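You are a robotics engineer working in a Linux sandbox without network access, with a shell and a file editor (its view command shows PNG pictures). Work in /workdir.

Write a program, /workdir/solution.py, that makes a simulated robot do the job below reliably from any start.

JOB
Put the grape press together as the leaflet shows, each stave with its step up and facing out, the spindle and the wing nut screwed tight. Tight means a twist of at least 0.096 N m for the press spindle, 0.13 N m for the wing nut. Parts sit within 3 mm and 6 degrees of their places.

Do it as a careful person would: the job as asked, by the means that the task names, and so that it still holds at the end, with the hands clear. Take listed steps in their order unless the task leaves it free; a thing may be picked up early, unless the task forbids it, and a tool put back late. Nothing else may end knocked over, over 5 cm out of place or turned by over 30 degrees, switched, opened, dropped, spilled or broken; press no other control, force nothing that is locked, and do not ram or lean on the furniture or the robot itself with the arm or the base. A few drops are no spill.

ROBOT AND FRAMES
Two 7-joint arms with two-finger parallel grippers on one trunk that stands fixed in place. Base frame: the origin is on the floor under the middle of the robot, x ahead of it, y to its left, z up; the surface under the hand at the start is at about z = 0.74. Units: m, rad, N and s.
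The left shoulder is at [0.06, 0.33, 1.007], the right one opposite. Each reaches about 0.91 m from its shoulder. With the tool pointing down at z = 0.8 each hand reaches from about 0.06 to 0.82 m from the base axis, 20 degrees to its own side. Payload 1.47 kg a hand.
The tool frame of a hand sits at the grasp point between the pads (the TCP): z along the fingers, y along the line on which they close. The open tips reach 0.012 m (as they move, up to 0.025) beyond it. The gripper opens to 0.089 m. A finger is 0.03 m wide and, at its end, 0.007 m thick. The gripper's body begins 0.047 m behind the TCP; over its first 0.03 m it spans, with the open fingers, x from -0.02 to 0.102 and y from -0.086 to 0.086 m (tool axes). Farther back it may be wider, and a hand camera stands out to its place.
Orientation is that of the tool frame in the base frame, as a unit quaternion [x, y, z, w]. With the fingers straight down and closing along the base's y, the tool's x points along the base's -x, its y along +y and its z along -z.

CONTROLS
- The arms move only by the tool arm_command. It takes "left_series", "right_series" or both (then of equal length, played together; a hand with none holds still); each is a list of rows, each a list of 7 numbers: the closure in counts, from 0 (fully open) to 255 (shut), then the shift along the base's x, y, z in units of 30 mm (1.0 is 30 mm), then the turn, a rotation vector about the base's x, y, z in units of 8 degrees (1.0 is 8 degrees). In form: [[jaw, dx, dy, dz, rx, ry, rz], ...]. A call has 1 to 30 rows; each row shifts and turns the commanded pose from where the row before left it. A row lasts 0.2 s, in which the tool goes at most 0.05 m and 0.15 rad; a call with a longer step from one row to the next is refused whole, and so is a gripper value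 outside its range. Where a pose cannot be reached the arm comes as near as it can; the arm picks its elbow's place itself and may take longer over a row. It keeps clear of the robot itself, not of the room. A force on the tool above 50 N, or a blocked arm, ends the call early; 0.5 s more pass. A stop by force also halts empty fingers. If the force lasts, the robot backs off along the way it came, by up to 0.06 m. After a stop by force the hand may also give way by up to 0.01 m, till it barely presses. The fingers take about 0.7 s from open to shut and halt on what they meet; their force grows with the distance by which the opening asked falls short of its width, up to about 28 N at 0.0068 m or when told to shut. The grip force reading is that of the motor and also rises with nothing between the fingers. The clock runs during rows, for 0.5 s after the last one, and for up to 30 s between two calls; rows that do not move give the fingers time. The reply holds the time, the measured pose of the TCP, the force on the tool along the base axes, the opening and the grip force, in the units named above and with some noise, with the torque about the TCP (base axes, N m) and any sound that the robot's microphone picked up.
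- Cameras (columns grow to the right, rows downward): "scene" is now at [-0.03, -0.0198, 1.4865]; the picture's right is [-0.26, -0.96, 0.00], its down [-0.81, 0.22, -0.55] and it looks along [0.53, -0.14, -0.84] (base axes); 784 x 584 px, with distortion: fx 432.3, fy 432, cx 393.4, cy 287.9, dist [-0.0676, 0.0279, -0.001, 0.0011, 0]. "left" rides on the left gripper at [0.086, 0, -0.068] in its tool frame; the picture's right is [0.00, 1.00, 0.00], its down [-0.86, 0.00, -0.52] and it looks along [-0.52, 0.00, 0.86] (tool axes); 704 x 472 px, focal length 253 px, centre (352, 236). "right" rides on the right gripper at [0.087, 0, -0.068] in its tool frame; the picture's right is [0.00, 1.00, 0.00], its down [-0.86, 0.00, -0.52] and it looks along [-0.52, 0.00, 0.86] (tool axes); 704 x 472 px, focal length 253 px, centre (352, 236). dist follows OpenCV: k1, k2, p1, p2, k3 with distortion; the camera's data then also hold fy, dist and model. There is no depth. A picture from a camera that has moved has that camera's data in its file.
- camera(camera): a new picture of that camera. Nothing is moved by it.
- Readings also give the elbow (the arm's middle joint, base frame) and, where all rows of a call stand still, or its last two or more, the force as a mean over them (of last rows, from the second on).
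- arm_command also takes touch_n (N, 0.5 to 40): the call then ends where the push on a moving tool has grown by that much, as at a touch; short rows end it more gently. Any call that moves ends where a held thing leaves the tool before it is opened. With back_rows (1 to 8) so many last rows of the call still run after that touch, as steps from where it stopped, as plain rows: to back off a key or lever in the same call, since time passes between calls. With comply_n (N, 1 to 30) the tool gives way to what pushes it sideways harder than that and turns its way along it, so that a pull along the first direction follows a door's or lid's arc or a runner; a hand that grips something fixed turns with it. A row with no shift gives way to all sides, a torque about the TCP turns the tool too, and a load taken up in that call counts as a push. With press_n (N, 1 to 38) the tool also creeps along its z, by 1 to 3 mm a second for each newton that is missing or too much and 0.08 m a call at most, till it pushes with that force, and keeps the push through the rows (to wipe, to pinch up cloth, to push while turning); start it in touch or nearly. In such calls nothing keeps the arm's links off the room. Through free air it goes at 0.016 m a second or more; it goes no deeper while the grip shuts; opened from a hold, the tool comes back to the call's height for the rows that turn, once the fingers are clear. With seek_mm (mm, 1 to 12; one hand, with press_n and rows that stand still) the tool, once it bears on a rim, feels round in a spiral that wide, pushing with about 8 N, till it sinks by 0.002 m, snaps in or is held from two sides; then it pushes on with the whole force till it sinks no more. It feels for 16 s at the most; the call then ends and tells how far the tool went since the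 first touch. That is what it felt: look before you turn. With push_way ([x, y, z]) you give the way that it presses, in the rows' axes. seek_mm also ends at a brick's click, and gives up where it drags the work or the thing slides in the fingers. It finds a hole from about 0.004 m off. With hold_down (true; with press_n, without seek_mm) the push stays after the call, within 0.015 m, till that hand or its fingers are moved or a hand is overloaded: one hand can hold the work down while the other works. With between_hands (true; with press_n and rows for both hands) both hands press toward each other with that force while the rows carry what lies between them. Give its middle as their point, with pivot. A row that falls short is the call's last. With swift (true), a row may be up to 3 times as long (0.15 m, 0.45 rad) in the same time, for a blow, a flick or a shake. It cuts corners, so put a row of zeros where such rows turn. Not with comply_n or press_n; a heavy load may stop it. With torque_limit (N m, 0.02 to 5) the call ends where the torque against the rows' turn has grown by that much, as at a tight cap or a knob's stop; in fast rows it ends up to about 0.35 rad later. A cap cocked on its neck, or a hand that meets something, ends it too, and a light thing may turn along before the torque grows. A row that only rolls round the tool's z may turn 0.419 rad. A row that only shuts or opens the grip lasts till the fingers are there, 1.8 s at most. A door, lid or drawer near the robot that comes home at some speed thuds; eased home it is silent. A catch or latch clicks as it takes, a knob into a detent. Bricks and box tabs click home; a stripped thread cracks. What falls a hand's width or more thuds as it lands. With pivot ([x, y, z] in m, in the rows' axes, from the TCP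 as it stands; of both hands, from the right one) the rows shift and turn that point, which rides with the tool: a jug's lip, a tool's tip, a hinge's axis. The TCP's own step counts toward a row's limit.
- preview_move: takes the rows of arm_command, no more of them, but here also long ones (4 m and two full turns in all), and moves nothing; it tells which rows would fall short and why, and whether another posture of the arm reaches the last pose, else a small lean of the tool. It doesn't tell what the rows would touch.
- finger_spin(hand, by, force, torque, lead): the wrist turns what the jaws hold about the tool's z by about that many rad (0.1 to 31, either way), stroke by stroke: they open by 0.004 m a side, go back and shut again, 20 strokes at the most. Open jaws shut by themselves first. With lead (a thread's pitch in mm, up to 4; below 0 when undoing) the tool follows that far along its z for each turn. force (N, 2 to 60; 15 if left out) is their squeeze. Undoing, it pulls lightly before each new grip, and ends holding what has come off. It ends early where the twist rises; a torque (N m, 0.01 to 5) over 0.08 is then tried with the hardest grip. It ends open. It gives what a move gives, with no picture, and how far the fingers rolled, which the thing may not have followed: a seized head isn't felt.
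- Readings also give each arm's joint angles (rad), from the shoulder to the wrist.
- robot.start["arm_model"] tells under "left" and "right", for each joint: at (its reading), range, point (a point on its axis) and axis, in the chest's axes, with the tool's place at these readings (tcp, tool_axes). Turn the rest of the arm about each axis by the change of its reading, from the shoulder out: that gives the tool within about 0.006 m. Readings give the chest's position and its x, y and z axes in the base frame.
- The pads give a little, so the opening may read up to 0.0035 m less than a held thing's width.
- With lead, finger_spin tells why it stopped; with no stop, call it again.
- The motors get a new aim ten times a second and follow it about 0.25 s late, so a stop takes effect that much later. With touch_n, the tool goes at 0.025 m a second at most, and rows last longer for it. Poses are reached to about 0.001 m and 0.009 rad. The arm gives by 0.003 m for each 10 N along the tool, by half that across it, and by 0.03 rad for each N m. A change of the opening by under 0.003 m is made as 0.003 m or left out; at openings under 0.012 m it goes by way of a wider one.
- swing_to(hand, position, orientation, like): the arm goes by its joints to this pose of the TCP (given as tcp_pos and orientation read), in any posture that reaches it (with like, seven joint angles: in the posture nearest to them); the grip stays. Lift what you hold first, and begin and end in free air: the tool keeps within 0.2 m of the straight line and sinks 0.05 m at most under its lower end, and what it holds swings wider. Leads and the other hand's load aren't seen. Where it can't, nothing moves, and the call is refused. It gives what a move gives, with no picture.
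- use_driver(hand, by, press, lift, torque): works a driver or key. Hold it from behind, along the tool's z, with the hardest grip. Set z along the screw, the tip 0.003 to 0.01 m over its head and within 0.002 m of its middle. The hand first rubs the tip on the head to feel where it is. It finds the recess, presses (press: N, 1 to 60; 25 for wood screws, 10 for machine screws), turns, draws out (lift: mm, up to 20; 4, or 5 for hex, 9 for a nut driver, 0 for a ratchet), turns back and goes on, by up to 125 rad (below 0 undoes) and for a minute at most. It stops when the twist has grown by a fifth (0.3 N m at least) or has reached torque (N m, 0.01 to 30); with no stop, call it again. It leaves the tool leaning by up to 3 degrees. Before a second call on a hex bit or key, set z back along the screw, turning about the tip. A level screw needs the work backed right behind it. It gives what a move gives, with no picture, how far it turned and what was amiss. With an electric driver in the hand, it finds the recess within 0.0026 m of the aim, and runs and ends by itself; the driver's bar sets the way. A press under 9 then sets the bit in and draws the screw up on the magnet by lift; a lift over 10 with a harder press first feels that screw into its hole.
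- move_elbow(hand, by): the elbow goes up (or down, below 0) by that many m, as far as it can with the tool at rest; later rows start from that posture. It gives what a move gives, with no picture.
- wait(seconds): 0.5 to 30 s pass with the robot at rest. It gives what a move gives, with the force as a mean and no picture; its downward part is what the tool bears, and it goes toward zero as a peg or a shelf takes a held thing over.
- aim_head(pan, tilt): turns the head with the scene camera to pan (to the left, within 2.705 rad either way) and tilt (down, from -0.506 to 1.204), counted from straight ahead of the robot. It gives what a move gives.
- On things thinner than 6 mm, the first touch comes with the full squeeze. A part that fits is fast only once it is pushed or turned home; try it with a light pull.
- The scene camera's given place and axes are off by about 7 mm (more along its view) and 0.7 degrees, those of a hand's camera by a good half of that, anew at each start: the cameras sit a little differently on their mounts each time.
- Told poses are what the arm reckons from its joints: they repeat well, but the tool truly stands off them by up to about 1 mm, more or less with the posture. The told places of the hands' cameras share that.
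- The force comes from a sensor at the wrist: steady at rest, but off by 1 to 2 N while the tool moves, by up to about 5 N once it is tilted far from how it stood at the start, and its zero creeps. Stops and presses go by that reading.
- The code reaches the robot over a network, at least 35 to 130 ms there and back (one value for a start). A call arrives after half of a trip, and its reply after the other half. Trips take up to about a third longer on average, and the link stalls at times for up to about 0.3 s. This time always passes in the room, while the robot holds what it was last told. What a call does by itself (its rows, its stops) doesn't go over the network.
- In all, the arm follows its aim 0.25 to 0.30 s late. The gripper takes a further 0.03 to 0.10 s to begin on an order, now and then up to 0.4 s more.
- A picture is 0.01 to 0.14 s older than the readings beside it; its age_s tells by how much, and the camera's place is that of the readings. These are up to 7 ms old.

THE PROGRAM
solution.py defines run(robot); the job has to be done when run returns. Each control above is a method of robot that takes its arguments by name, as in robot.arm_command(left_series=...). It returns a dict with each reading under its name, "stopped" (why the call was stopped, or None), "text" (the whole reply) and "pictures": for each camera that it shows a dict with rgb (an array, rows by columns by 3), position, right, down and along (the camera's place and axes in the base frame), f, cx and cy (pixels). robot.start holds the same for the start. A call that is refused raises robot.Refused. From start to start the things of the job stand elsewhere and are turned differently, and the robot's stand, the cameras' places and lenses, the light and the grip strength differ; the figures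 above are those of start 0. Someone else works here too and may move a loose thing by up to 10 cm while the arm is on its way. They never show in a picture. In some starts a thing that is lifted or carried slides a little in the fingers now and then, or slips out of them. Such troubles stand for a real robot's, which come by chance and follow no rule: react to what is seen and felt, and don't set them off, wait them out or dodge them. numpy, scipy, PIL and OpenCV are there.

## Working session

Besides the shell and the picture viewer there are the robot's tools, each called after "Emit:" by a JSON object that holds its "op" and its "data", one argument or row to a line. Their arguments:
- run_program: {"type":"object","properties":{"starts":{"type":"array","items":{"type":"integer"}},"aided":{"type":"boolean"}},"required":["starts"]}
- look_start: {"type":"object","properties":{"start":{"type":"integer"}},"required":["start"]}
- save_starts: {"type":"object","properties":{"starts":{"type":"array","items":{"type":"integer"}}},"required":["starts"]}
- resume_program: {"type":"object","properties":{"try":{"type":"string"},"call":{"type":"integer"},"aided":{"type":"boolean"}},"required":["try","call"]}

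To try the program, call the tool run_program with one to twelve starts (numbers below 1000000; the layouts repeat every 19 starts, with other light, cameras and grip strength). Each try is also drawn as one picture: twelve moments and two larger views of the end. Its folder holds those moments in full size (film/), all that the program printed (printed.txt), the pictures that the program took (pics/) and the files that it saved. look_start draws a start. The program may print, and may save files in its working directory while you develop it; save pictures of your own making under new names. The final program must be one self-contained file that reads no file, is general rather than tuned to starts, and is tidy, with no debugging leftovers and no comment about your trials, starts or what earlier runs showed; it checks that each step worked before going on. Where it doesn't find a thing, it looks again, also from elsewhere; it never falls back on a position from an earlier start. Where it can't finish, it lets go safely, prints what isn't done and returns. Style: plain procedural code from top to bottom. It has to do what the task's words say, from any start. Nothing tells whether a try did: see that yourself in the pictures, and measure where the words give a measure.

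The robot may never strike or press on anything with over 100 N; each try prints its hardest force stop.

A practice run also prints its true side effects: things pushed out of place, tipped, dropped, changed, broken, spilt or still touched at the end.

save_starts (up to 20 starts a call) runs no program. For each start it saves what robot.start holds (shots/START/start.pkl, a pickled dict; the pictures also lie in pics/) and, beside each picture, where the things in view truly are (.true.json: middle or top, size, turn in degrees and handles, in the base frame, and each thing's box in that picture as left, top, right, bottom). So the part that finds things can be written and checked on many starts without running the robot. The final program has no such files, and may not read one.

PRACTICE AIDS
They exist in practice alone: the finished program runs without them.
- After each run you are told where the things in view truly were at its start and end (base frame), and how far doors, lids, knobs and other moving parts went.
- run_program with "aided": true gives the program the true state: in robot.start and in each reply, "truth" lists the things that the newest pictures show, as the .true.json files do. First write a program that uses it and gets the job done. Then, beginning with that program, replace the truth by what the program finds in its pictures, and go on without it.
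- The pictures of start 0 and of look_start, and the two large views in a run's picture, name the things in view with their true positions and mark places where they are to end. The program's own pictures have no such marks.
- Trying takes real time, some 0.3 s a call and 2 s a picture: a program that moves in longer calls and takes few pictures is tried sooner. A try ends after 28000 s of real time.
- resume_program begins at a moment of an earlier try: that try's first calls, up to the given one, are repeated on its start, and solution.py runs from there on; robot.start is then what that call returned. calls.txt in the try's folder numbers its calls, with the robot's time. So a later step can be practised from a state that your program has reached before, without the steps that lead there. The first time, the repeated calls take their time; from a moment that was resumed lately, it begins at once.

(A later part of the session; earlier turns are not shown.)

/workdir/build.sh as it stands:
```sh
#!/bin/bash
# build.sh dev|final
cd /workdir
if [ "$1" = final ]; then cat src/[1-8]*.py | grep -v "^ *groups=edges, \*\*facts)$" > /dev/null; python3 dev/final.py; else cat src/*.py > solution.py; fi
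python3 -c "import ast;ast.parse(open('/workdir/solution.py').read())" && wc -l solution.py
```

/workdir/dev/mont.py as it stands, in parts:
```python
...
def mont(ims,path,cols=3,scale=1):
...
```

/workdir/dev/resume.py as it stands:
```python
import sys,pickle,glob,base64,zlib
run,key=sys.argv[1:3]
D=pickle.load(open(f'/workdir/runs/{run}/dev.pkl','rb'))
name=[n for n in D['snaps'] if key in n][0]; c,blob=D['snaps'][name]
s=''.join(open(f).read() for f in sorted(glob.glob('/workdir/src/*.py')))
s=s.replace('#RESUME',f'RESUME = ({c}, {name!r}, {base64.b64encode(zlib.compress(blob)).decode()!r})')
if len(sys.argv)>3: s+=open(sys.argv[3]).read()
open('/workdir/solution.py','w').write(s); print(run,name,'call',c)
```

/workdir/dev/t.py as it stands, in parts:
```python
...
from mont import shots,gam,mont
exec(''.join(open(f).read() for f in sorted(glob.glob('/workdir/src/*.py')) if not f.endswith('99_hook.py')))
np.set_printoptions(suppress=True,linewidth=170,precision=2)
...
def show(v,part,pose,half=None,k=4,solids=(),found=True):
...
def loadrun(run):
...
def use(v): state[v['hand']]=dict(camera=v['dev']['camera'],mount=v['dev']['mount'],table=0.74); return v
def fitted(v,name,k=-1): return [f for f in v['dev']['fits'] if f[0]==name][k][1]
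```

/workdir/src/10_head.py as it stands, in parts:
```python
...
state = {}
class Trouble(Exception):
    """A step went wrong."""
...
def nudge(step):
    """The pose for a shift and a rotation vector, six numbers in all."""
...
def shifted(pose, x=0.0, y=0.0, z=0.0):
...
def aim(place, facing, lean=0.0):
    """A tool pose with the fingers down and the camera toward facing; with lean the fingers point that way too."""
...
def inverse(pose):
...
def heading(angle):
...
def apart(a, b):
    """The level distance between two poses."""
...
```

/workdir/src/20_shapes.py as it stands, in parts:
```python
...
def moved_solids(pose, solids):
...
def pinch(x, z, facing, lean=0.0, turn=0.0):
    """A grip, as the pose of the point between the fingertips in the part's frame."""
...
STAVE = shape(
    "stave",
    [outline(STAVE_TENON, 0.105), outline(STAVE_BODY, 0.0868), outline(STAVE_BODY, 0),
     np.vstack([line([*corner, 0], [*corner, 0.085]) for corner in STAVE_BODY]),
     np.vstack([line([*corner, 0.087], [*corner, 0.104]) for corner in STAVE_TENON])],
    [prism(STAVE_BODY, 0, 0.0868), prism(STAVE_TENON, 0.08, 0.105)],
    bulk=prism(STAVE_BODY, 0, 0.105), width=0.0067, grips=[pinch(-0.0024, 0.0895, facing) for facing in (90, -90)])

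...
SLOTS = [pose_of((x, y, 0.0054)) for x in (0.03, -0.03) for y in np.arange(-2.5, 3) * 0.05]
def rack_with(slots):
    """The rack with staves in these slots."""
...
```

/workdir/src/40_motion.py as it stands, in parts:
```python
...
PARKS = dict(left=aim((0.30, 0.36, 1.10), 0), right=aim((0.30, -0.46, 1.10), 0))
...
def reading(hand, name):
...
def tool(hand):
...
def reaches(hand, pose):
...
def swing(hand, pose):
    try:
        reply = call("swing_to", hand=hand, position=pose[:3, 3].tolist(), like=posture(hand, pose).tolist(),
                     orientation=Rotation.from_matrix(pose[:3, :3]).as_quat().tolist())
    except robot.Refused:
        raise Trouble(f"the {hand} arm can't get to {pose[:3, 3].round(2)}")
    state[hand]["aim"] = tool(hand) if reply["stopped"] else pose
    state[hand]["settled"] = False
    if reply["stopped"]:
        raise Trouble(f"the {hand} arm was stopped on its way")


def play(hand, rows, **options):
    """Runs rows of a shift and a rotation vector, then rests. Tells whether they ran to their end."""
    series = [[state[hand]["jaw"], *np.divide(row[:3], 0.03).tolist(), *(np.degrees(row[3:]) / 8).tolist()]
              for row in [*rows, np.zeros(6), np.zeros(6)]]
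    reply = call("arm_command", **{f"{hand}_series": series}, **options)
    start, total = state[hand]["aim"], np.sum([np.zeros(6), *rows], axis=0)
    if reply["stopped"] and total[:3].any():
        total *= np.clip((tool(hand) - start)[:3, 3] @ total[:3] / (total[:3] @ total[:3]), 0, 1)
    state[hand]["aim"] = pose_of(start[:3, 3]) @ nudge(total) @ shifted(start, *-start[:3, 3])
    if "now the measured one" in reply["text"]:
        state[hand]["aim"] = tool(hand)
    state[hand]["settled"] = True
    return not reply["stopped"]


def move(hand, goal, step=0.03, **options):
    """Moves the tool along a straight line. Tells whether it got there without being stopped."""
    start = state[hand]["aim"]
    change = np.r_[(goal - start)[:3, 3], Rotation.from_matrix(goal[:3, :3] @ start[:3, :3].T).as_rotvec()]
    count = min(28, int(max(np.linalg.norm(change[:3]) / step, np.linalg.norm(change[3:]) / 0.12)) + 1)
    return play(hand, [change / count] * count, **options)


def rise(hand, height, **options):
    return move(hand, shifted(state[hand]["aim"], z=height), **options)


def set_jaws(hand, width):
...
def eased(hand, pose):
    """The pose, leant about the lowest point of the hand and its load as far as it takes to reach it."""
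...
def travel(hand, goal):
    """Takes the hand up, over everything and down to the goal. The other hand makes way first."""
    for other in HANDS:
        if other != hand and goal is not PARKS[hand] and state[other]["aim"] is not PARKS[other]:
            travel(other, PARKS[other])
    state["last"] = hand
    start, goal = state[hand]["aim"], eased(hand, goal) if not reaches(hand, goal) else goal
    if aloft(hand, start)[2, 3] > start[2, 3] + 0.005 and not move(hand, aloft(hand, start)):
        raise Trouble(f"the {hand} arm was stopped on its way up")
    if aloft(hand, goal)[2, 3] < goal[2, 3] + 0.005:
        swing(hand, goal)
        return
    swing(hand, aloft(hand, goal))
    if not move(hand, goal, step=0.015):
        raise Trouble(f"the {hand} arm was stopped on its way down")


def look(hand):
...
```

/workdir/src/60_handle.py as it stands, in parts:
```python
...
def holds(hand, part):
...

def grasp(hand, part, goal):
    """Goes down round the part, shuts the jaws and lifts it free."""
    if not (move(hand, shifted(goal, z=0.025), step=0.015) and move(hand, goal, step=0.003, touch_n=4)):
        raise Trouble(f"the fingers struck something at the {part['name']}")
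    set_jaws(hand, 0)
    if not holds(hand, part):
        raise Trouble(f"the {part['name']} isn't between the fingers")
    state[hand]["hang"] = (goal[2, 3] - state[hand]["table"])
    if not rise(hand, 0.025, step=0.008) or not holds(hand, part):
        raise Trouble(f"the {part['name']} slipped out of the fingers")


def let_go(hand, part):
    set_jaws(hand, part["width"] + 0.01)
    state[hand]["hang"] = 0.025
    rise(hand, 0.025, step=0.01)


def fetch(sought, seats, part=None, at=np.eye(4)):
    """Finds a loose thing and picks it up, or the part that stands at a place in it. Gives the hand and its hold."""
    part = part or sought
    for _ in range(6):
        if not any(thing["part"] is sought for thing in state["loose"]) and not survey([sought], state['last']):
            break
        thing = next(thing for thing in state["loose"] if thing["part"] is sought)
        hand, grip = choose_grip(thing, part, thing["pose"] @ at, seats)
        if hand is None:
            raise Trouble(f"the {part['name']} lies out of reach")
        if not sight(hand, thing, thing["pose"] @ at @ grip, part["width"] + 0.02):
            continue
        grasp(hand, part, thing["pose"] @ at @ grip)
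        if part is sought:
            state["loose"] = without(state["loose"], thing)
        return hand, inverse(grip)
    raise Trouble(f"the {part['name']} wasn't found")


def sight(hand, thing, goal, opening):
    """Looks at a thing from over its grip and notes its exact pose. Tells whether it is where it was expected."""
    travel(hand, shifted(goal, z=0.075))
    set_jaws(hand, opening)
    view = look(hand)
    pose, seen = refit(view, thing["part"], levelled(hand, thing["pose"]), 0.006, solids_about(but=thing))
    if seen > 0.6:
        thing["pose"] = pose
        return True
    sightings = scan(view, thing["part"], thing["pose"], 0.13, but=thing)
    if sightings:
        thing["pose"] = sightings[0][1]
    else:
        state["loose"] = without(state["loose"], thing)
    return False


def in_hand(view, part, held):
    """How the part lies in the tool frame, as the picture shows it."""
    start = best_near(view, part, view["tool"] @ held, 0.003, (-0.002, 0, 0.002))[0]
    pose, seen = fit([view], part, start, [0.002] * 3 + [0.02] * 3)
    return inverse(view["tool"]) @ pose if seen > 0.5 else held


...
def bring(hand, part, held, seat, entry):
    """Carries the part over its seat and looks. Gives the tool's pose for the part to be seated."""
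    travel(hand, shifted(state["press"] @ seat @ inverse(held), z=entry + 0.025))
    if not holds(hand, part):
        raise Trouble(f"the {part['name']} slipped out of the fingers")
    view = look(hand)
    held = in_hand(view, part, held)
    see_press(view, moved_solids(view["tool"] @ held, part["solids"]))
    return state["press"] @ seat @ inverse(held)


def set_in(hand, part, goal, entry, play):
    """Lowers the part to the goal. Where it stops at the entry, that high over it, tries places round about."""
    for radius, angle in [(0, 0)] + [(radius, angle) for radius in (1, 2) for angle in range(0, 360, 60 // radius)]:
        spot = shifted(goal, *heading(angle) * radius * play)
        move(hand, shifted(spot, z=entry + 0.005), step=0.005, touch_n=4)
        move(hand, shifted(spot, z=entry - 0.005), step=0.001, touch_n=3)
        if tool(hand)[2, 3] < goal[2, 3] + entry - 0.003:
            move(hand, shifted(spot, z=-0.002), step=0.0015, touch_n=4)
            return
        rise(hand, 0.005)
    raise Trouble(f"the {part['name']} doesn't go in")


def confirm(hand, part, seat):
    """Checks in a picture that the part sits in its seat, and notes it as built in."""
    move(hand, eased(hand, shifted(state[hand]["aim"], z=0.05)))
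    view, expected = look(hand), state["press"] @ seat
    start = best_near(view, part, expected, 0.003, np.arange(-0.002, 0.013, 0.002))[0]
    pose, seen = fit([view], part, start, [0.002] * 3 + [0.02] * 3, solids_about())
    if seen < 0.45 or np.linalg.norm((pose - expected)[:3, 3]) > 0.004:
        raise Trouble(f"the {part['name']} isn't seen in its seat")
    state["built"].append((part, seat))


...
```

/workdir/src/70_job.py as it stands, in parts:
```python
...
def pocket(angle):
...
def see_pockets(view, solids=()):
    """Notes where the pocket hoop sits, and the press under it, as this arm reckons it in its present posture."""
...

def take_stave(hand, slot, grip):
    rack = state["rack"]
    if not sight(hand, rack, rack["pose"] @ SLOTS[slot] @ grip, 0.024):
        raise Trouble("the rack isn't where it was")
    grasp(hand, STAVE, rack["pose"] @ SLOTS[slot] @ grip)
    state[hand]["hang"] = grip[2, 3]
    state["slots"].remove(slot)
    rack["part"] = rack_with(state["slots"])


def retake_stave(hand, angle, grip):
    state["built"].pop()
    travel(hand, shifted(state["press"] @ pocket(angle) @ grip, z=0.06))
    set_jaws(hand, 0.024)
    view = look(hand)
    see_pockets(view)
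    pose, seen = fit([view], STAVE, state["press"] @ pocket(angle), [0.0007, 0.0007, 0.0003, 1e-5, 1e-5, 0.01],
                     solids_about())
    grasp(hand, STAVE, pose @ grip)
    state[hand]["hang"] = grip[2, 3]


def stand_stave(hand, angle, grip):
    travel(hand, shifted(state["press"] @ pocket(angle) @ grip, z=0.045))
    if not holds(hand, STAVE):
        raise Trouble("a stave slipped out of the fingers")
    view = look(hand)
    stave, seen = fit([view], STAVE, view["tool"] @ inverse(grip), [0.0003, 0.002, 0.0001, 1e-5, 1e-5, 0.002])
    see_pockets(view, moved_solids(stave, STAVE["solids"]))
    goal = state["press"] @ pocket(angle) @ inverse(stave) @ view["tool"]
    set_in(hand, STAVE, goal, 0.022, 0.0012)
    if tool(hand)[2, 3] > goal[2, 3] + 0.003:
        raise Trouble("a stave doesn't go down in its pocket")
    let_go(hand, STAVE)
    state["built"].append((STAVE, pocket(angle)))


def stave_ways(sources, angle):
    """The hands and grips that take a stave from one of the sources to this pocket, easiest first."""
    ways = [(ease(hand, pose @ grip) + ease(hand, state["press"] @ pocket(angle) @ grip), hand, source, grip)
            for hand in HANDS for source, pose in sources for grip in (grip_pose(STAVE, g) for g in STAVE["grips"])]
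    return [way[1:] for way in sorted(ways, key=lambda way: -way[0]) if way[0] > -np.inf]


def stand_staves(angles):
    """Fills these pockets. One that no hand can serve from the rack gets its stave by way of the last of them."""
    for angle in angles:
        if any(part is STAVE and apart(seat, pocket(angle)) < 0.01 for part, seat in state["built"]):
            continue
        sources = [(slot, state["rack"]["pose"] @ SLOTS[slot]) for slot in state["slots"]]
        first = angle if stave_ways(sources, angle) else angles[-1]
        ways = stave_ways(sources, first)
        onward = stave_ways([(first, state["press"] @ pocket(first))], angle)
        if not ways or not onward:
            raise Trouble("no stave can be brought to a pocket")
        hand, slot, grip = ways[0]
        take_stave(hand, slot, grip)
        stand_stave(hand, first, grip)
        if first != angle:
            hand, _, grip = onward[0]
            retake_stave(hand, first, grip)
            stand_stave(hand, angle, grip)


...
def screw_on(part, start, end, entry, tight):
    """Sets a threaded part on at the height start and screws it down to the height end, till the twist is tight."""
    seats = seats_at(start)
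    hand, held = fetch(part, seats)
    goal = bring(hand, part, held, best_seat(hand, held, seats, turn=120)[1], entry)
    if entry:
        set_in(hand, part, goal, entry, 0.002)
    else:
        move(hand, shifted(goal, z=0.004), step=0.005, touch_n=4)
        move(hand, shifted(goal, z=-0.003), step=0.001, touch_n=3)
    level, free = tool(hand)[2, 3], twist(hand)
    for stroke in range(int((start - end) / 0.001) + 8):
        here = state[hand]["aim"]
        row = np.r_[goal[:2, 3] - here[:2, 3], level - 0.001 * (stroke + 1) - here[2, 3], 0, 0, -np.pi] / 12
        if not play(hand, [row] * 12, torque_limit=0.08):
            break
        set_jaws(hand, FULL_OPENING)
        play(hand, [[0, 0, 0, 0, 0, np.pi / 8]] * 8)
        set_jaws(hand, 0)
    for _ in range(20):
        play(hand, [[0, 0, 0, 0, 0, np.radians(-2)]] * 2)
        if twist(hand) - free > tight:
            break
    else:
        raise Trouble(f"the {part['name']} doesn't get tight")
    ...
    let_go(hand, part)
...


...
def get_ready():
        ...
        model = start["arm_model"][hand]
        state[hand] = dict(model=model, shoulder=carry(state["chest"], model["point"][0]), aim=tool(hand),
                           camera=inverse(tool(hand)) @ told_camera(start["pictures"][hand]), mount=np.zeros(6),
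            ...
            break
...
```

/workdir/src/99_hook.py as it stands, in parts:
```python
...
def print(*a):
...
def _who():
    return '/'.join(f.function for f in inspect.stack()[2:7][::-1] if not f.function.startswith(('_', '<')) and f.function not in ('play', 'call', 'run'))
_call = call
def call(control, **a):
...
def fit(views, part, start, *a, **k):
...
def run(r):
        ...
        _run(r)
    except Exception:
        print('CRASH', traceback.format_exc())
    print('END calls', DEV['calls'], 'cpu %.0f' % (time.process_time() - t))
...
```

View /workdir/pics/a.png

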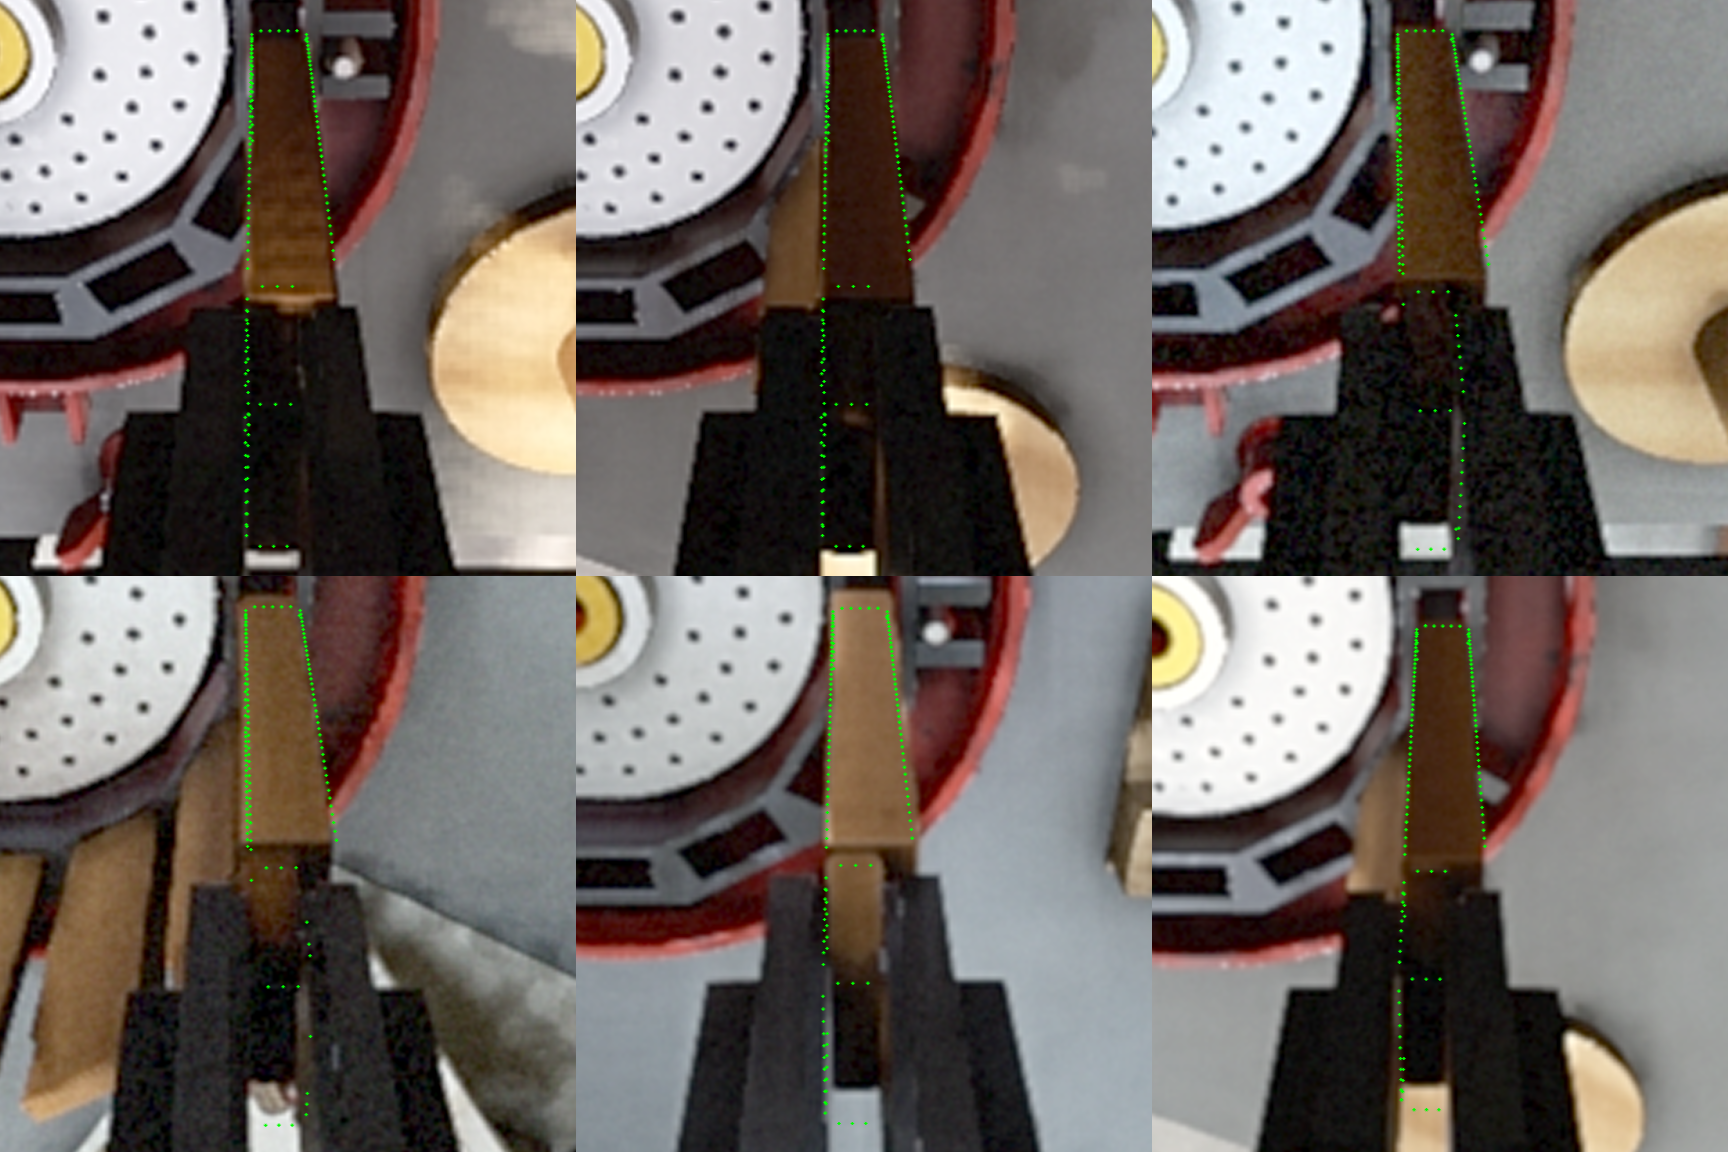

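View /workdir/pics/b.png

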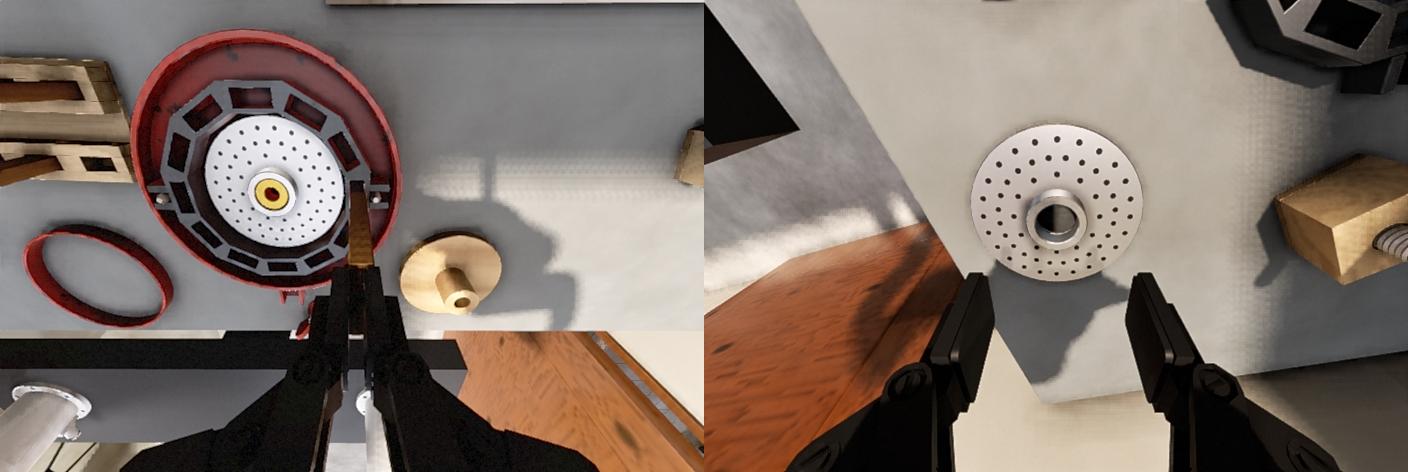

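```bash
cd /workdir; python3 - <<'E'
def sub(f,*pairs):
    s=open(f).read()
    for a,b in pairs:
        assert a in s,(f,a)
        s=s.replace(a,b)
    open(f,'w').write(s)
open('dev/sub.py','w').write('''def sub(f,*pairs):
    f='/workdir/src/'+f; s=open(f).read()
    for a,b in pairs:
        if isinstance(a,tuple):
            i=s.index(a[0]); j=s.index(a[1],i) if a[1] else len(s); s=s[:i]+b+s[j:]
        else:
            assert a in s,(f,a)
            s=s.replace(a,b)
    open(f,'w').write(s)
''')
E
python3 - <<'E'
exec(open('/workdir/dev/sub.py').read())
sub('20_shapes.py',('width=0.0067, grips=[pinch(-0.0024, 0.0895, facing) for facing in (90, -90)])','width=0.0118, grips=[pinch(0, 0.065, facing) for facing in (90, -90)])'))
sub('40_motion.py',
('''    state[hand]["aim"] = tool(hand) if reply["stopped"] else pose
''',''),
(('''    start, total = state[hand]["aim"]''','''    state[hand]["settled"] = True'''),''),
('''    start = state[hand]["aim"]
    change''','''    start = tool(hand)
    change'''),
('''def rise(hand, height, **options):
    return move(hand, shifted(state[hand]["aim"], z=height), **options)''','''def rise(hand, height, **options):
    return move(hand, shifted(tool(hand), z=height), **options)'''),
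('''state[other]["aim"] is not PARKS[other]''','''apart(tool(other), PARKS[other]) > 0.01'''),
('''start, goal = state[hand]["aim"], eased(hand, goal) if not reaches(hand, goal) else goal''','''start, goal = tool(hand), eased(hand, goal)'''))
sub('60_handle.py',
(('def grasp(','def let_go'),'''def grasp(hand, part, pose, grip):
    """Goes down round the part at this pose, shuts the jaws and lifts it. Gives its pose in the tool frame."""
    goal = pose @ grip
    if not (move(hand, shifted(goal, z=0.04), step=0.015) and move(hand, shifted(goal, z=0.01), step=0.005, touch_n=4)
            and move(hand, goal, step=0.003, touch_n=4)):
        raise Trouble(f"the fingers struck something at the {part['name']}")
    error = inverse(tool(hand)) @ goal
    set_jaws(hand, 0)
    if not holds(hand, part):
        raise Trouble(f"the {part['name']} isn't between the fingers")
    state[hand]["hang"] = grip[2, 3] + 0.005
    if not rise(hand, 0.03, step=0.008) or not holds(hand, part):
        raise Trouble(f"the {part['name']} slipped out of the fingers")
    return nudge([error[0, 3], 0, error[2, 3], 0, error[0, 2], 0]) @ inverse(grip)


'''),
('''        grasp(hand, part, thing["pose"] @ at @ grip)
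''','''        held = grasp(hand, part, thing["pose"] @ at, grip)
'''),
('return hand, inverse(grip)','return hand, held'),
('''    if seen > 0.6:
        thing["pose"] = pose''','''    if seen > 0.45:
        thing["pose"] = pose'''),
('''0.003, (-0.002, 0, 0.002))[0]
    pose, seen = fit([view], part, start, [0.002] * 3 + [0.02] * 3)''','''0.003, np.arange(-0.01, 0.003, 0.001))[0]
    pose, seen = fit([view], part, start, [0.002] * 3 + [0.02] * 3)'''),
(('def set_in(','def confirm'),'''def set_in(hand, part, goal, entry, play):
    """Lowers the part to the goal. Where it stops at the entry, that high over it, tries places round about."""
    move(hand, shifted(goal, z=entry + 0.008), step=0.003, touch_n=3)
    for radius, angle in [(0, 0)] + [(radius, angle) for radius in (1, 2) for angle in range(0, 360, 60 // radius)]:
        spot = shifted(goal, *heading(angle) * radius * play)
        if radius:
            move(hand, shifted(spot, z=tool(hand)[2, 3] - goal[2, 3] + 0.008), step=0.004)
            move(hand, shifted(spot, z=tool(hand)[2, 3] - goal[2, 3] - 0.003), step=0.003)
        move(hand, shifted(spot, z=max(entry - 0.008, -0.002)), step=0.001, touch_n=4)
        if not holds(hand, part):
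            raise Trouble(f"the {part['name']} slipped out of the fingers")
        if tool(hand)[2, 3] < goal[2, 3] + entry - 0.005:
            move(hand, shifted(spot, z=-0.002), step=0.0015, touch_n=4)
            return
    raise Trouble(f"the {part['name']} doesn't go in")


'''),
('shifted(state[hand]["aim"], z=0.05)','shifted(tool(hand), z=0.05)'),
('z=entry + 0.025))','z=entry + 0.03))'))
sub('70_job.py',
('''    grasp(hand, STAVE, rack["pose"] @ SLOTS[slot] @ grip)
    state[hand]["hang"] = grip[2, 3]
    state["slots"].remove(slot)
    rack["part"] = rack_with(state["slots"])
''','''    held = grasp(hand, STAVE, rack["pose"] @ SLOTS[slot], grip)
    state["slots"].remove(slot)
    rack["part"] = rack_with(state["slots"])
    return held
'''),
('''    grasp(hand, STAVE, pose @ grip)
    state[hand]["hang"] = grip[2, 3]
''','''    return grasp(hand, STAVE, pose, grip)
'''),
(('def stand_stave(','def stave_ways'),'''def stand_stave(hand, angle, held):
    travel(hand, shifted(state["press"] @ pocket(angle) @ inverse(held), z=0.05))
    if not holds(hand, STAVE):
        raise Trouble("a stave slipped out of the fingers")
    view = look(hand)
    see_pockets(view, moved_solids(view["tool"] @ held, STAVE["solids"]))
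    goal = state["press"] @ pocket(angle) @ inverse(held)
    set_in(hand, STAVE, goal, 0.022, 0.0012)
    let_go(hand, STAVE)
    confirm(hand, STAVE, pocket(angle))


'''),
('''        take_stave(hand, slot, grip)
        stand_stave(hand, first, grip)''','''        stand_stave(hand, first, take_stave(hand, slot, grip))'''),
('''            retake_stave(hand, first, grip)
            stand_stave(hand, angle, grip)''','''            stand_stave(hand, angle, retake_stave(hand, first, grip))'''),
('here = state[hand]["aim"]','here = tool(hand)'),
(' aim=tool(hand),',''),
('z=0.06))\n    set_jaws(hand, 0.024)','z=0.075))\n    set_jaws(hand, 0.026)'),('@ grip, 0.024)','@ grip, 0.026)'))
sub('99_hook.py',("""    except Exception:
        print('CRASH', traceback.format_exc())""","""    except Exception as e:
        print('TB', traceback.format_exc()); print('CRASH', repr(e))"""),
("""    return '/'.join(f.function for f in inspect.stack()[2:7][::-1] if not f.function.startswith(('_', '<')) and f.function not in ('play', 'call', 'run'))""",
"""    return '/'.join(list(dict.fromkeys(f.function for f in inspect.stack(0)[2:8][::-1] if not f.function.startswith(('_', '<')) and f.function not in ('play', 'call', 'run', 'move', 'f')))[-2:])"""))
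E
./build.sh dev
```

```text
1107 solution.py
```

Emit:
{"op": "run_program", "data": {
  "starts": [19,21,0]
}}

```text
start 19: the program ran to its end; ended at 352 s after 204 calls; force stops 0; side effects: pr stave5 is still touched; picture: runs/017_start19/film.png
truly, at the start (base frame, m): press base middle [0.499, -0.19, 0.774], turned -90.0 degrees; drain disc middle [0.357, -0.57, 0.748], turned 14.0 degrees; pocket hoop middle [0.545, -0.44, 0.751], turned -90.0 degrees; oak stave middle [0.539, 0.227, 0.798], turned -92.0 degrees; oak stave middle [0.538, 0.177, 0.798], turned -92.0 degrees; oak stave middle [0.536, 0.127, 0.798], turned -92.0 degrees; oak stave middle [0.534, 0.077, 0.798], turned -92.0 degrees; oak stave middle [0.532, 0.027, 0.798], turned -92.0 degrees; oak stave middle [0.53, -0.023, 0.798], turned -92.0 degrees; oak stave middle [0.599, 0.225, 0.798], turned -92.0 degrees; oak stave middle [0.598, 0.175, 0.798], turned -92.0 degrees; oak stave middle [0.596, 0.125, 0.798], turned -92.0 degrees; oak stave middle [0.594, 0.075, 0.798], turned -92.0 degrees; oak stave middle [0.592, 0.025, 0.798], turned -92.0 degrees; oak stave middle [0.59, -0.025, 0.798], turned -92.0 degrees; top hoop middle [0.373, 0.066, 0.75], turned -82.0 degrees
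truly, at the end (base frame, m): press base middle [0.499, -0.19, 0.774], turned -90.0 degrees; drain disc middle [0.512, -0.189, 0.788], turned 97.0 degrees; pocket hoop middle [0.512, -0.189, 0.791], turned -90.0 degrees; oak stave middle [0.539, 0.227, 0.798], turned -92.0 degrees; oak stave middle [0.538, 0.177, 0.798], turned -92.0 degrees; oak stave middle [0.536, 0.127, 0.798], turned -92.0 degrees; oak stave middle [0.534, 0.077, 0.798], turned -92.0 degrees; oak stave middle [0.513, -0.264, 0.938], turned 0.0 degrees; oak stave middle [0.513, -0.263, 0.833], turned 0.0 degrees; oak stave middle [0.599, 0.225, 0.798], turned -92.0 degrees; oak stave middle [0.598, 0.175, 0.798], turned -92.0 degrees; oak stave middle [0.596, 0.125, 0.798], turned -92.0 degrees; oak stave middle [0.594, 0.075, 0.798], turned -92.0 degrees; oak stave middle [0.592, 0.025, 0.798], turned -92.0 degrees; oak stave middle [0.59, -0.025, 0.798], turned -92.0 degrees; top hoop middle [0.373, 0.066, 0.75], turned -82.0 degrees
TROUBLE c135 the stave isn't seen in its seat
TROUBLE c204 the stave doesn't go in
CRASH RuntimeError("the stave doesn't go in")
END calls 204 cpu 30

start 21: the program ran to its end; ended at 500 s after 281 calls; force stops 0; side effects: pr stave3 is still touched; picture: runs/017_start21/film.png
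truly, at the start (base frame, m): press base middle [0.599, -0.14, 0.774], turned -90.0 degrees; drain disc middle [0.44, -0.535, 0.748], turned 143.0 degrees; pocket hoop middle [0.635, -0.397, 0.751], turned -88.0 degrees; oak stave middle [0.654, 0.297, 0.798], turned -91.0 degrees; oak stave middle [0.653, 0.247, 0.798], turned -91.0 degrees; oak stave middle [0.652, 0.197, 0.798], turned -91.0 degrees; oak stave middle [0.651, 0.147, 0.798], turned -91.0 degrees; oak stave middle [0.649, 0.097, 0.798], turned -91.0 degrees; oak stave middle [0.648, 0.047, 0.798], turned -91.0 degrees; oak stave middle [0.714, 0.296, 0.798], turned -91.0 degrees; oak stave middle [0.713, 0.246, 0.798], turned -91.0 degrees; oak stave middle [0.712, 0.196, 0.798], turned -91.0 degrees; oak stave middle [0.71, 0.146, 0.798], turned -91.0 degrees; oak stave middle [0.709, 0.096, 0.798], turned -91.0 degrees; oak stave middle [0.708, 0.046, 0.798], turned -91.0 degrees; top hoop middle [0.5, 0.098, 0.75], turned -99.0 degrees
truly, at the end (base frame, m): press base middle [0.599, -0.14, 0.774], turned -90.0 degrees; drain disc middle [0.612, -0.139, 0.788], turned -142.0 degrees; pocket hoop middle [0.613, -0.14, 0.791], turned -90.0 degrees; oak stave middle [0.654, 0.297, 0.798], turned -91.0 degrees; oak stave middle [0.653, 0.247, 0.798], turned -91.0 degrees; oak stave middle [0.612, -0.066, 0.92], turned -179.0 degrees; oak stave middle [0.65, -0.204, 0.832], turned 30.0 degrees; oak stave middle [0.614, -0.07, 0.833], turned -180.0 degrees; oak stave middle [0.612, -0.214, 0.832], turned 0.0 degrees; oak stave middle [0.714, 0.296, 0.798], turned -91.0 degrees; oak stave middle [0.713, 0.246, 0.798], turned -91.0 degrees; oak stave middle [0.711, 0.196, 0.798], turned -91.0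 degrees; oak stave middle [0.71, 0.146, 0.798], turned -91.0 degrees; oak stave middle [0.709, 0.096, 0.798], turned -91.0 degrees; oak stave middle [0.708, 0.046, 0.798], turned -91.0 degrees; top hoop middle [0.5, 0.098, 0.75], turned -99.0 degrees
TROUBLE c212 the stave isn't seen in its seat
TROUBLE c281 the stave doesn't go in
CRASH RuntimeError("the stave doesn't go in")
END calls 281 cpu 33

start 0: the program ran to its end; ended at 452 s after 256 calls; force stops 0; side effects: pr stave4 is still touched; picture: runs/017_start0/film.png
truly, at the start (base frame, m): press base middle [0.499, -0.19, 0.774], turned -90.0 degrees; drain disc middle [0.357, -0.57, 0.748], turned 14.0 degrees; pocket hoop middle [0.545, -0.44, 0.751], turned -90.0 degrees; oak stave middle [0.539, 0.227, 0.798], turned -92.0 degrees; oak stave middle [0.538, 0.177, 0.798], turned -92.0 degrees; oak stave middle [0.536, 0.127, 0.798], turned -92.0 degrees; oak stave middle [0.534, 0.077, 0.798], turned -92.0 degrees; oak stave middle [0.532, 0.027, 0.798], turned -92.0 degrees; oak stave middle [0.53, -0.023, 0.798], turned -92.0 degrees; oak stave middle [0.599, 0.225, 0.798], turned -92.0 degrees; oak stave middle [0.598, 0.175, 0.798], turned -92.0 degrees; oak stave middle [0.596, 0.125, 0.798], turned -92.0 degrees; oak stave middle [0.594, 0.075, 0.798], turned -92.0 degrees; oak stave middle [0.592, 0.025, 0.798], turned -92.0 degrees; oak stave middle [0.59, -0.025, 0.798], turned -92.0 degrees; top hoop middle [0.373, 0.066, 0.75], turned -82.0 degrees
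truly, at the end (base frame, m): press base middle [0.499, -0.19, 0.774], turned -90.0 degrees; drain disc middle [0.512, -0.189, 0.788], turned 97.0 degrees; pocket hoop middle [0.511, -0.189, 0.791], turned -90.0 degrees; oak stave middle [0.539, 0.227, 0.798], turned -92.0 degrees; oak stave middle [0.538, 0.177, 0.798], turned -92.0 degrees; oak stave middle [0.536, 0.127, 0.798], turned -92.0 degrees; oak stave middle [0.579, -0.228, 0.92], turned 61.0 degrees; oak stave middle [0.549, -0.253, 0.832], turned 30.0 degrees; oak stave middle [0.512, -0.263, 0.832], turned 0.0 degrees; oak stave middle [0.599, 0.225, 0.798], turned -92.0 degrees; oak stave middle [0.598, 0.175, 0.798], turned -92.0 degrees; oak stave middle [0.596, 0.125, 0.798], turned -92.0 degrees; oak stave middle [0.594, 0.075, 0.798], turned -92.0 degrees; oak stave middle [0.592, 0.025, 0.798], turned -92.0 degrees; oak stave middle [0.574, -0.224, 0.833], turned 60.0 degrees; top hoop middle [0.373, 0.066, 0.75], turned -82.0 degrees
TROUBLE c187 the stave isn't seen in its seat
TROUBLE c256 the stave doesn't go in
CRASH RuntimeError("the stave doesn't go in")
END calls 256 cpu 31
```

```bash
cd /workdir; for s in 19 21 0; do echo == $s; awk '/TROUBLE/{print;exit} {print}' runs/017_start$s/log.txt | grep -E "SET|HELD|TROUBLE|confirm" | grep -v "^ c" | cut -c1-150; done; awk '/TROUBLE/{exit} {print}' runs/017_start0/log.txt | tail -19 | cut -c1-160
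cat > dev/t11.py <<'E'
exec(open('/workdir/dev/t.py').read())
ims=[]
for run in ('017_start0','017_start19','017_start21'):
    V=loadrun(run); vs=[v for v in V.values() if 'confirm' in v['dev']['who'] and v['dev']['fits'][-1][0]=='stave']
    for v in vs[-2:]:
        use(v); ims.append(show(v,STAVE,fitted(v,'stave'),half=70,k=3.2))
mont(ims,'pics/a.png',3)
E
python3 dev/t11.py
```

```text
== 19
  HELD drain disc [-0.9 0.2 0.2|-0.0 t0.4]
  SET drain disc right calls 3 off [0.6 0.4 0.3]
   FIT v84 put_on/confirm drain disc [512.2 -189.7 779.6|89.8 t0.3] q0.94 moved [-0.3 -0.5 0.1|0.0 t0.3]
  HELD pocket hoop [-1.0 -0.1 -0.4|-0.0 t0.3]
  SET pocket hoop right calls 12 off [-0.6  1.   0.9]
   FIT v114 put_on/confirm pocket hoop [511.1 -190.0 780.3|0.3 t0.2] q0.92 moved [0.1 -0.1 0.4|-0.6 t0.2]
  SET stave right calls 3 off [-0.3  0.7 -0.1]
   FIT v135 stand_stave/confirm stave [514.5 -263.4 785.7|-89.1 t0.9] q0.73 moved [1.3 0.3 0.1|0.7 t0.9]
TROUBLE c135 the stave isn't seen in its seat
== 21
  HELD drain disc [-0.4 -0.8 0.4|-0.0 t0.3]
  SET drain disc right calls 3 off [0.7 0.1 0.6]
   FIT v90 put_on/confirm drain disc [612.0 -139.9 779.7|75.0 t0.1] q0.93 moved [-0.4 -0.0 0.3|-0.0 t0.1]
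  HELD pocket hoop [0.1 -0.2 0.6|0.2 t0.1]
  SET pocket hoop right calls 3 off [ 0.2 -0.  -0.1]
   FIT v111 put_on/confirm pocket hoop [611.7 -139.5 779.8|0.4 t0.1] q0.84 moved [0.3 -0.3 0.4|-0.1 t0.1]
  SET stave right calls 12 off [-0.7  0.7 -0.9]
   FIT v141 stand_stave/confirm stave [610.0 -212.3 778.5|-89.2 t0.7] q0.74 moved [-1.2 -1.1 0.4|0.4 t0.7]
  SET stave left calls 3 off [ 0.9 -0.  -0.5]
   FIT v162 stand_stave/confirm stave [609.8 -63.1 782.6|89.4 t0.5] q0.71 moved [0.3 2.0 4.1|-0.9 t0.5]
  SET stave right calls 12 off [-0.1  0.5  1.8]
   FIT v191 stand_stave/confirm stave [649.7 -202.9 781.8|-60.3 t0.7] q0.86 moved [0.1 -0.1 1.8|-0.7 t0.7]
  SET stave left calls 3 off [ 0.5  0.2 -0.4]
   FIT v212 stand_stave/confirm stave [605.7 -61.9 786.5|91.8 t0.8] q0.74 moved [1.3 2.3 2.1|1.2 t0.8]
TROUBLE c212 the stave isn't seen in its seat
== 0
  HELD drain disc [-0.5 -1.0 -0.1|0.0 t0.2]
  SET drain disc right calls 6 off [1.  0.4 0.2]
   FIT v87 put_on/confirm drain disc [513.9 -190.3 779.6|89.9 t0.2] q0.91 moved [-0.4 0.2 -0.3|0.0 t0.2]
  HELD pocket hoop [-0.1 -0.0 -0.3|0.0 t0.1]
  SET pocket hoop right calls 3 off [-0.1  0.2 -0.3]
   FIT v108 put_on/confirm pocket hoop [512.5 -190.5 780.3|-0.0 t0.1] q0.96 moved [0.2 -0.3 0.2|0.1 t0.1]
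  SET stave right calls 12 off [-0.4  1.5 -0.3]
   FIT v138 stand_stave/confirm stave [513.9 -263.4 783.1|-89.2 t0.1] q0.87 moved [0.3 0.7 1.4|0.8 t0.1]
  SET stave right calls 3 off [0.3 0.1 0.3]
   FIT v158 stand_stave/confirm stave [551.4 -254.0 781.7|-58.9 t0.4] q0.87 moved [0.7 1.3 2.2|1.2 t0.4]
  SET stave right calls 12 off [-0.3  0.6  0. ]
   FIT v187 stand_stave/confirm stave [577.4 -223.4 782.9|-30.4 t0.5] q0.86 moved [-0.7 2.6 3.2|-0.5 t0.5]
TROUBLE c187 the stave isn't seen in its seat
 c170 305 r stand_stave/travel [576.4 -227.1 918.8|59.8 t0.1] F[0.1, -0.1, -0.2] T[0.02, 0.01, 0.0] w12.0 
   FIT v171 see_pockets/refit pocket hoop [512.5 -190.1 779.6|0.0 t0.0] q0.95 moved [-0.6 -0.2 -0.4|0.2 t0.0]
 c172 308 r stand_stave/set_in [576.4 -227.0 899.2|59.8 t0.1] F[-0.3, 0.2, -0.3] T[-0.04, -0.04, 0.0] w12.0 
 c173 311 r stand_stave/set_in [576.2 -227.6 889.2|60.3 t0.3] F[-0.1, -0.1, -0.3] T[-0.07, 0.06, 0.0] w12.0 ['stopped in row 15 (right hand): TOUCH']
 c174 313 r stand_stave/set_in [578.1 -226.0 897.7|59.8 t0.1] F[-0.1, 0.1, -0.5] T[-0.02, -0.01, 0.0] w12.0 
 c175 314 r stand_stave/set_in [577.7 -227.2 894.9|60.3 t0.1] F[0.0, 0.1, -0.3] T[-0.01, 0.0, 0.0] w12.0 
 c176 316 r stand_stave/set_in [578.4 -227.3 891.2|60.3 t0.1] F[0.0, -0.2, -0.1] T[0.01, 0.01, 0.0] w12.0 ['stopped in row 7 (right hand): TOUCH']
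 c177 318 r stand_stave/set_in [576.6 -225.9 898.8|59.8 t0.1] F[0.1, 0.4, -0.4] T[-0.06, 0.02, -0.01] w12.0 
 c178 319 r stand_stave/set_in [577.1 -225.9 896.4|59.8 t0.1] F[0.1, 0.0, -0.3] T[-0.01, 0.01, 0.0] w12.0 
 c179 322 r stand_stave/set_in [577.3 -226.9 890.0|60.3 t0.4] F[-0.2, -0.1, 0.3] T[-0.05, 0.01, 0.0] w12.0 ['stopped in row 10 (right hand): TOUCH']
 c180 323 r stand_stave/set_in [576.3 -225.2 898.2|59.8 t0.1] F[-0.1, -0.2, -0.4] T[0.03, -0.01, -0.01] w12.0 
 c181 324 r stand_stave/set_in [576.0 -225.8 895.6|59.8 t0.3] F[-0.1, 0.4, -0.6] T[-0.06, -0.02, 0.0] w12.0 
 c182 328 r stand_stave/set_in [576.3 -226.4 882.6|60.1 t0.2] F[0.3, -1.5, -0.5] T[-0.17, 0.06, 0.02] w12.0 
 c183 331 r stand_stave/set_in [576.4 -226.4 869.2|60.3 t0.2] F[-0.7, -0.4, 2.8] T[-0.12, 0.07, 0.02] w12.0 
  SET stave right calls 12 off [-0.3  0.6  0. ]
 c184 333 r let_go/set_jaws [576.0 -225.9 867.3|60.3 t0.2] F[0.1, -0.2, -0.3] T[0.02, 0.01, -0.01] w22.1 
 c185 334 r let_go/rise [576.2 -226.3 891.4|60.3 t0.2] F[0.0, -0.1, 0.1] T[0.0, 0.0, -0.01] w22.1 
 c186 336 r stand_stave/confirm [576.0 -226.3 942.1|60.1 t0.2] F[-0.2, 0.3, -0.2] T[-0.04, -0.03, 0.0] w22.1 
   FIT v187 stand_stave/confirm stave [577.4 -223.4 782.9|-30.4 t0.5] q0.86 moved [-0.7 2.6 3.2|-0.5 t0.5]
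```

View /workdir/pics/a.png

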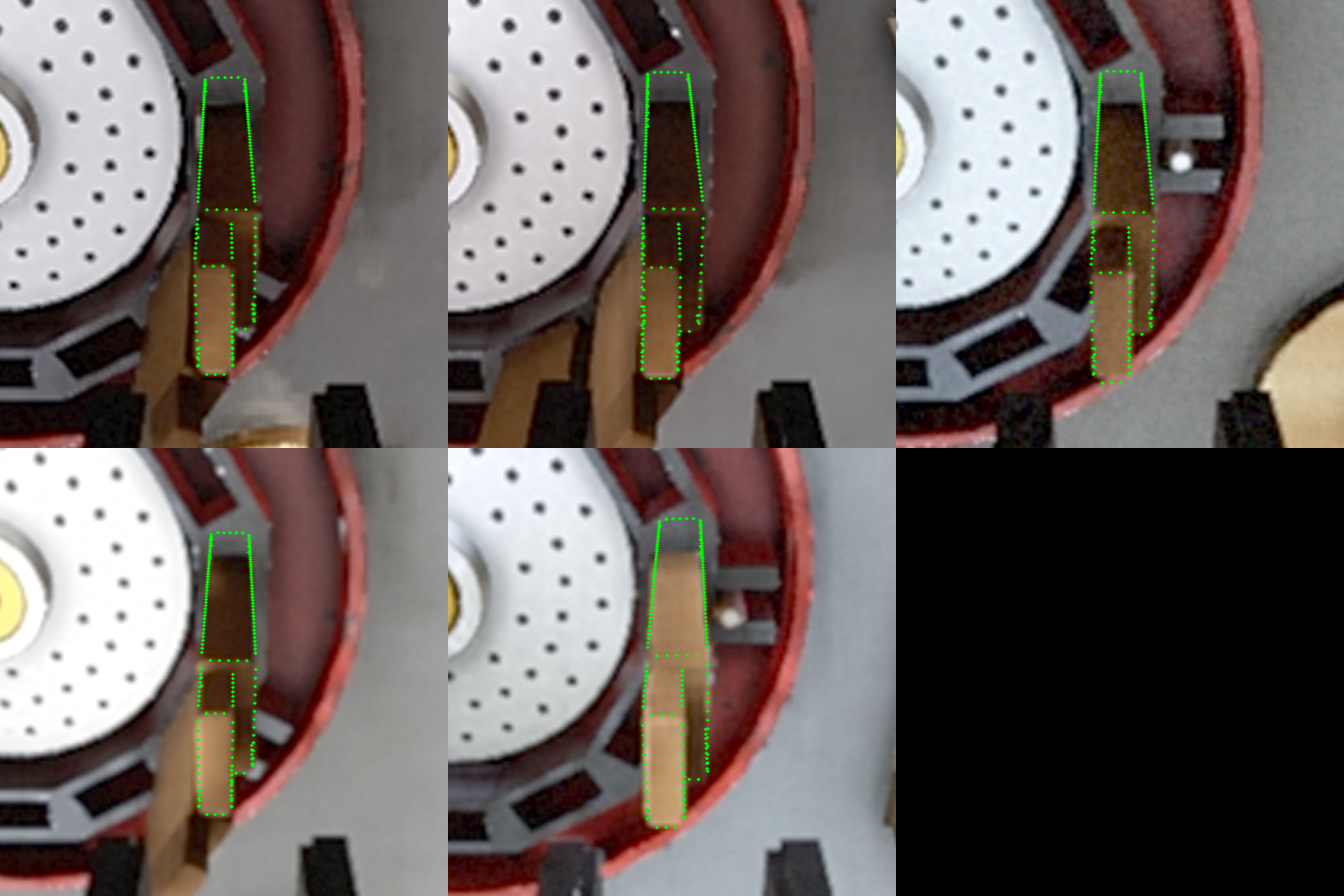

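```bash
cd /workdir; cat > dev/x1.py <<'E'

def experiment():
    h='right'; P=aim((0.5764,-0.2271,0.95),60)
    travel(h,P); call('wait',seconds=1)
    cmd=P.copy(); out=[]
    def go(d,n=1,tag='',**k):
        d=np.r_[np.array(d[:3])/1000,np.radians(d[3:]) if len(d)>3 else [0,0,0]]
        play(h,[d/n]*n,**k); cmd[:3,3]+=d[:3]; cmd[:3,:3]=nudge(d)[:3,:3]@cmd[:3,:3]; T=tool(h)
        out.append('%s %s err %s rot %s q %s'%(tag,np.round(np.r_[d[:3]*1000,np.degrees(d[5])],1).tolist(),np.round((T-cmd)[:3,3]*1000,1).tolist(),np.round(Rotation.from_matrix(T[:3,:3]@cmd[:3,:3].T).as_rotvec(degrees=True),2).tolist(),(reading(h,'joint angles')*1000).round().astype(int).tolist()))
    go([0,0,0])
    for k in range(3): go([0,0,-10],4)
    for k in range(2): go([0,0,-8],8,'slow')
    for k in range(5): go([0,0.4,0])
    for k in range(5): go([0,-0.4,0])
    for k in range(4): go([0.4,0,0])
    for k in range(4): go([-0.4,0,0])
    for k in range(5): go([0,0,0,0,0,0.2])
    for k in range(5): go([0,0,0,0,0,-0.2])
    for k in range(2): go([0,0,8],2); go([0,0,-8],8)
    for y in (0.4,0.4,-0.4,-0.4): go([0,y,8],2); go([0,0,-8],8)
    open('x.txt','w').write('\n'.join(out))
E
python3 dev/resume.py 017_start0 seven dev/x1.py
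```

```text
017_start0 the seven back staves call 187
```

Emit:
{"op": "resume_program", "data": {
  "try": "017_start0",
  "call": 108
}}

```text
start 0: the program ran to its end; ended at 266 s after 52 calls; force stops 0; side effects: none; picture: runs/018_start0/film.png
truly, at the start (base frame, m): press base middle [0.499, -0.19, 0.774], turned -90.0 degrees; drain disc middle [0.357, -0.57, 0.748], turned 14.0 degrees; pocket hoop middle [0.545, -0.44, 0.751], turned -90.0 degrees; oak stave middle [0.539, 0.227, 0.798], turned -92.0 degrees; oak stave middle [0.538, 0.177, 0.798], turned -92.0 degrees; oak stave middle [0.536, 0.127, 0.798], turned -92.0 degrees; oak stave middle [0.534, 0.077, 0.798], turned -92.0 degrees; oak stave middle [0.532, 0.027, 0.798], turned -92.0 degrees; oak stave middle [0.53, -0.023, 0.798], turned -92.0 degrees; oak stave middle [0.599, 0.225, 0.798], turned -92.0 degrees; oak stave middle [0.598, 0.175, 0.798], turned -92.0 degrees; oak stave middle [0.596, 0.125, 0.798], turned -92.0 degrees; oak stave middle [0.594, 0.075, 0.798], turned -92.0 degrees; oak stave middle [0.592, 0.025, 0.798], turned -92.0 degrees; oak stave middle [0.59, -0.025, 0.798], turned -92.0 degrees; top hoop middle [0.373, 0.066, 0.75], turned -82.0 degrees
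truly, at the end (base frame, m): press base middle [0.499, -0.19, 0.774], turned -90.0 degrees; drain disc middle [0.512, -0.189, 0.788], turned 97.0 degrees; pocket hoop middle [0.512, -0.189, 0.791], turned -90.0 degrees; oak stave middle [0.539, 0.227, 0.798], turned -92.0 degrees; oak stave middle [0.538, 0.177, 0.798], turned -92.0 degrees; oak stave middle [0.536, 0.127, 0.798], turned -92.0 degrees; oak stave middle [0.534, 0.077, 0.798], turned -92.0 degrees; oak stave middle [0.532, 0.027, 0.798], turned -92.0 degrees; oak stave middle [0.53, -0.023, 0.798], turned -92.0 degrees; oak stave middle [0.599, 0.225, 0.798], turned -92.0 degrees; oak stave middle [0.598, 0.175, 0.798], turned -92.0 degrees; oak stave middle [0.596, 0.125, 0.798], turned -92.0 degrees; oak stave middle [0.594, 0.075, 0.798], turned -92.0 degrees; oak stave middle [0.592, 0.025, 0.798], turned -92.0 degrees; oak stave middle [0.59, -0.025, 0.798], turned -92.0 degrees; top hoop middle [0.373, 0.066, 0.75], turned -82.0 degrees
END calls 239 cpu 0
```

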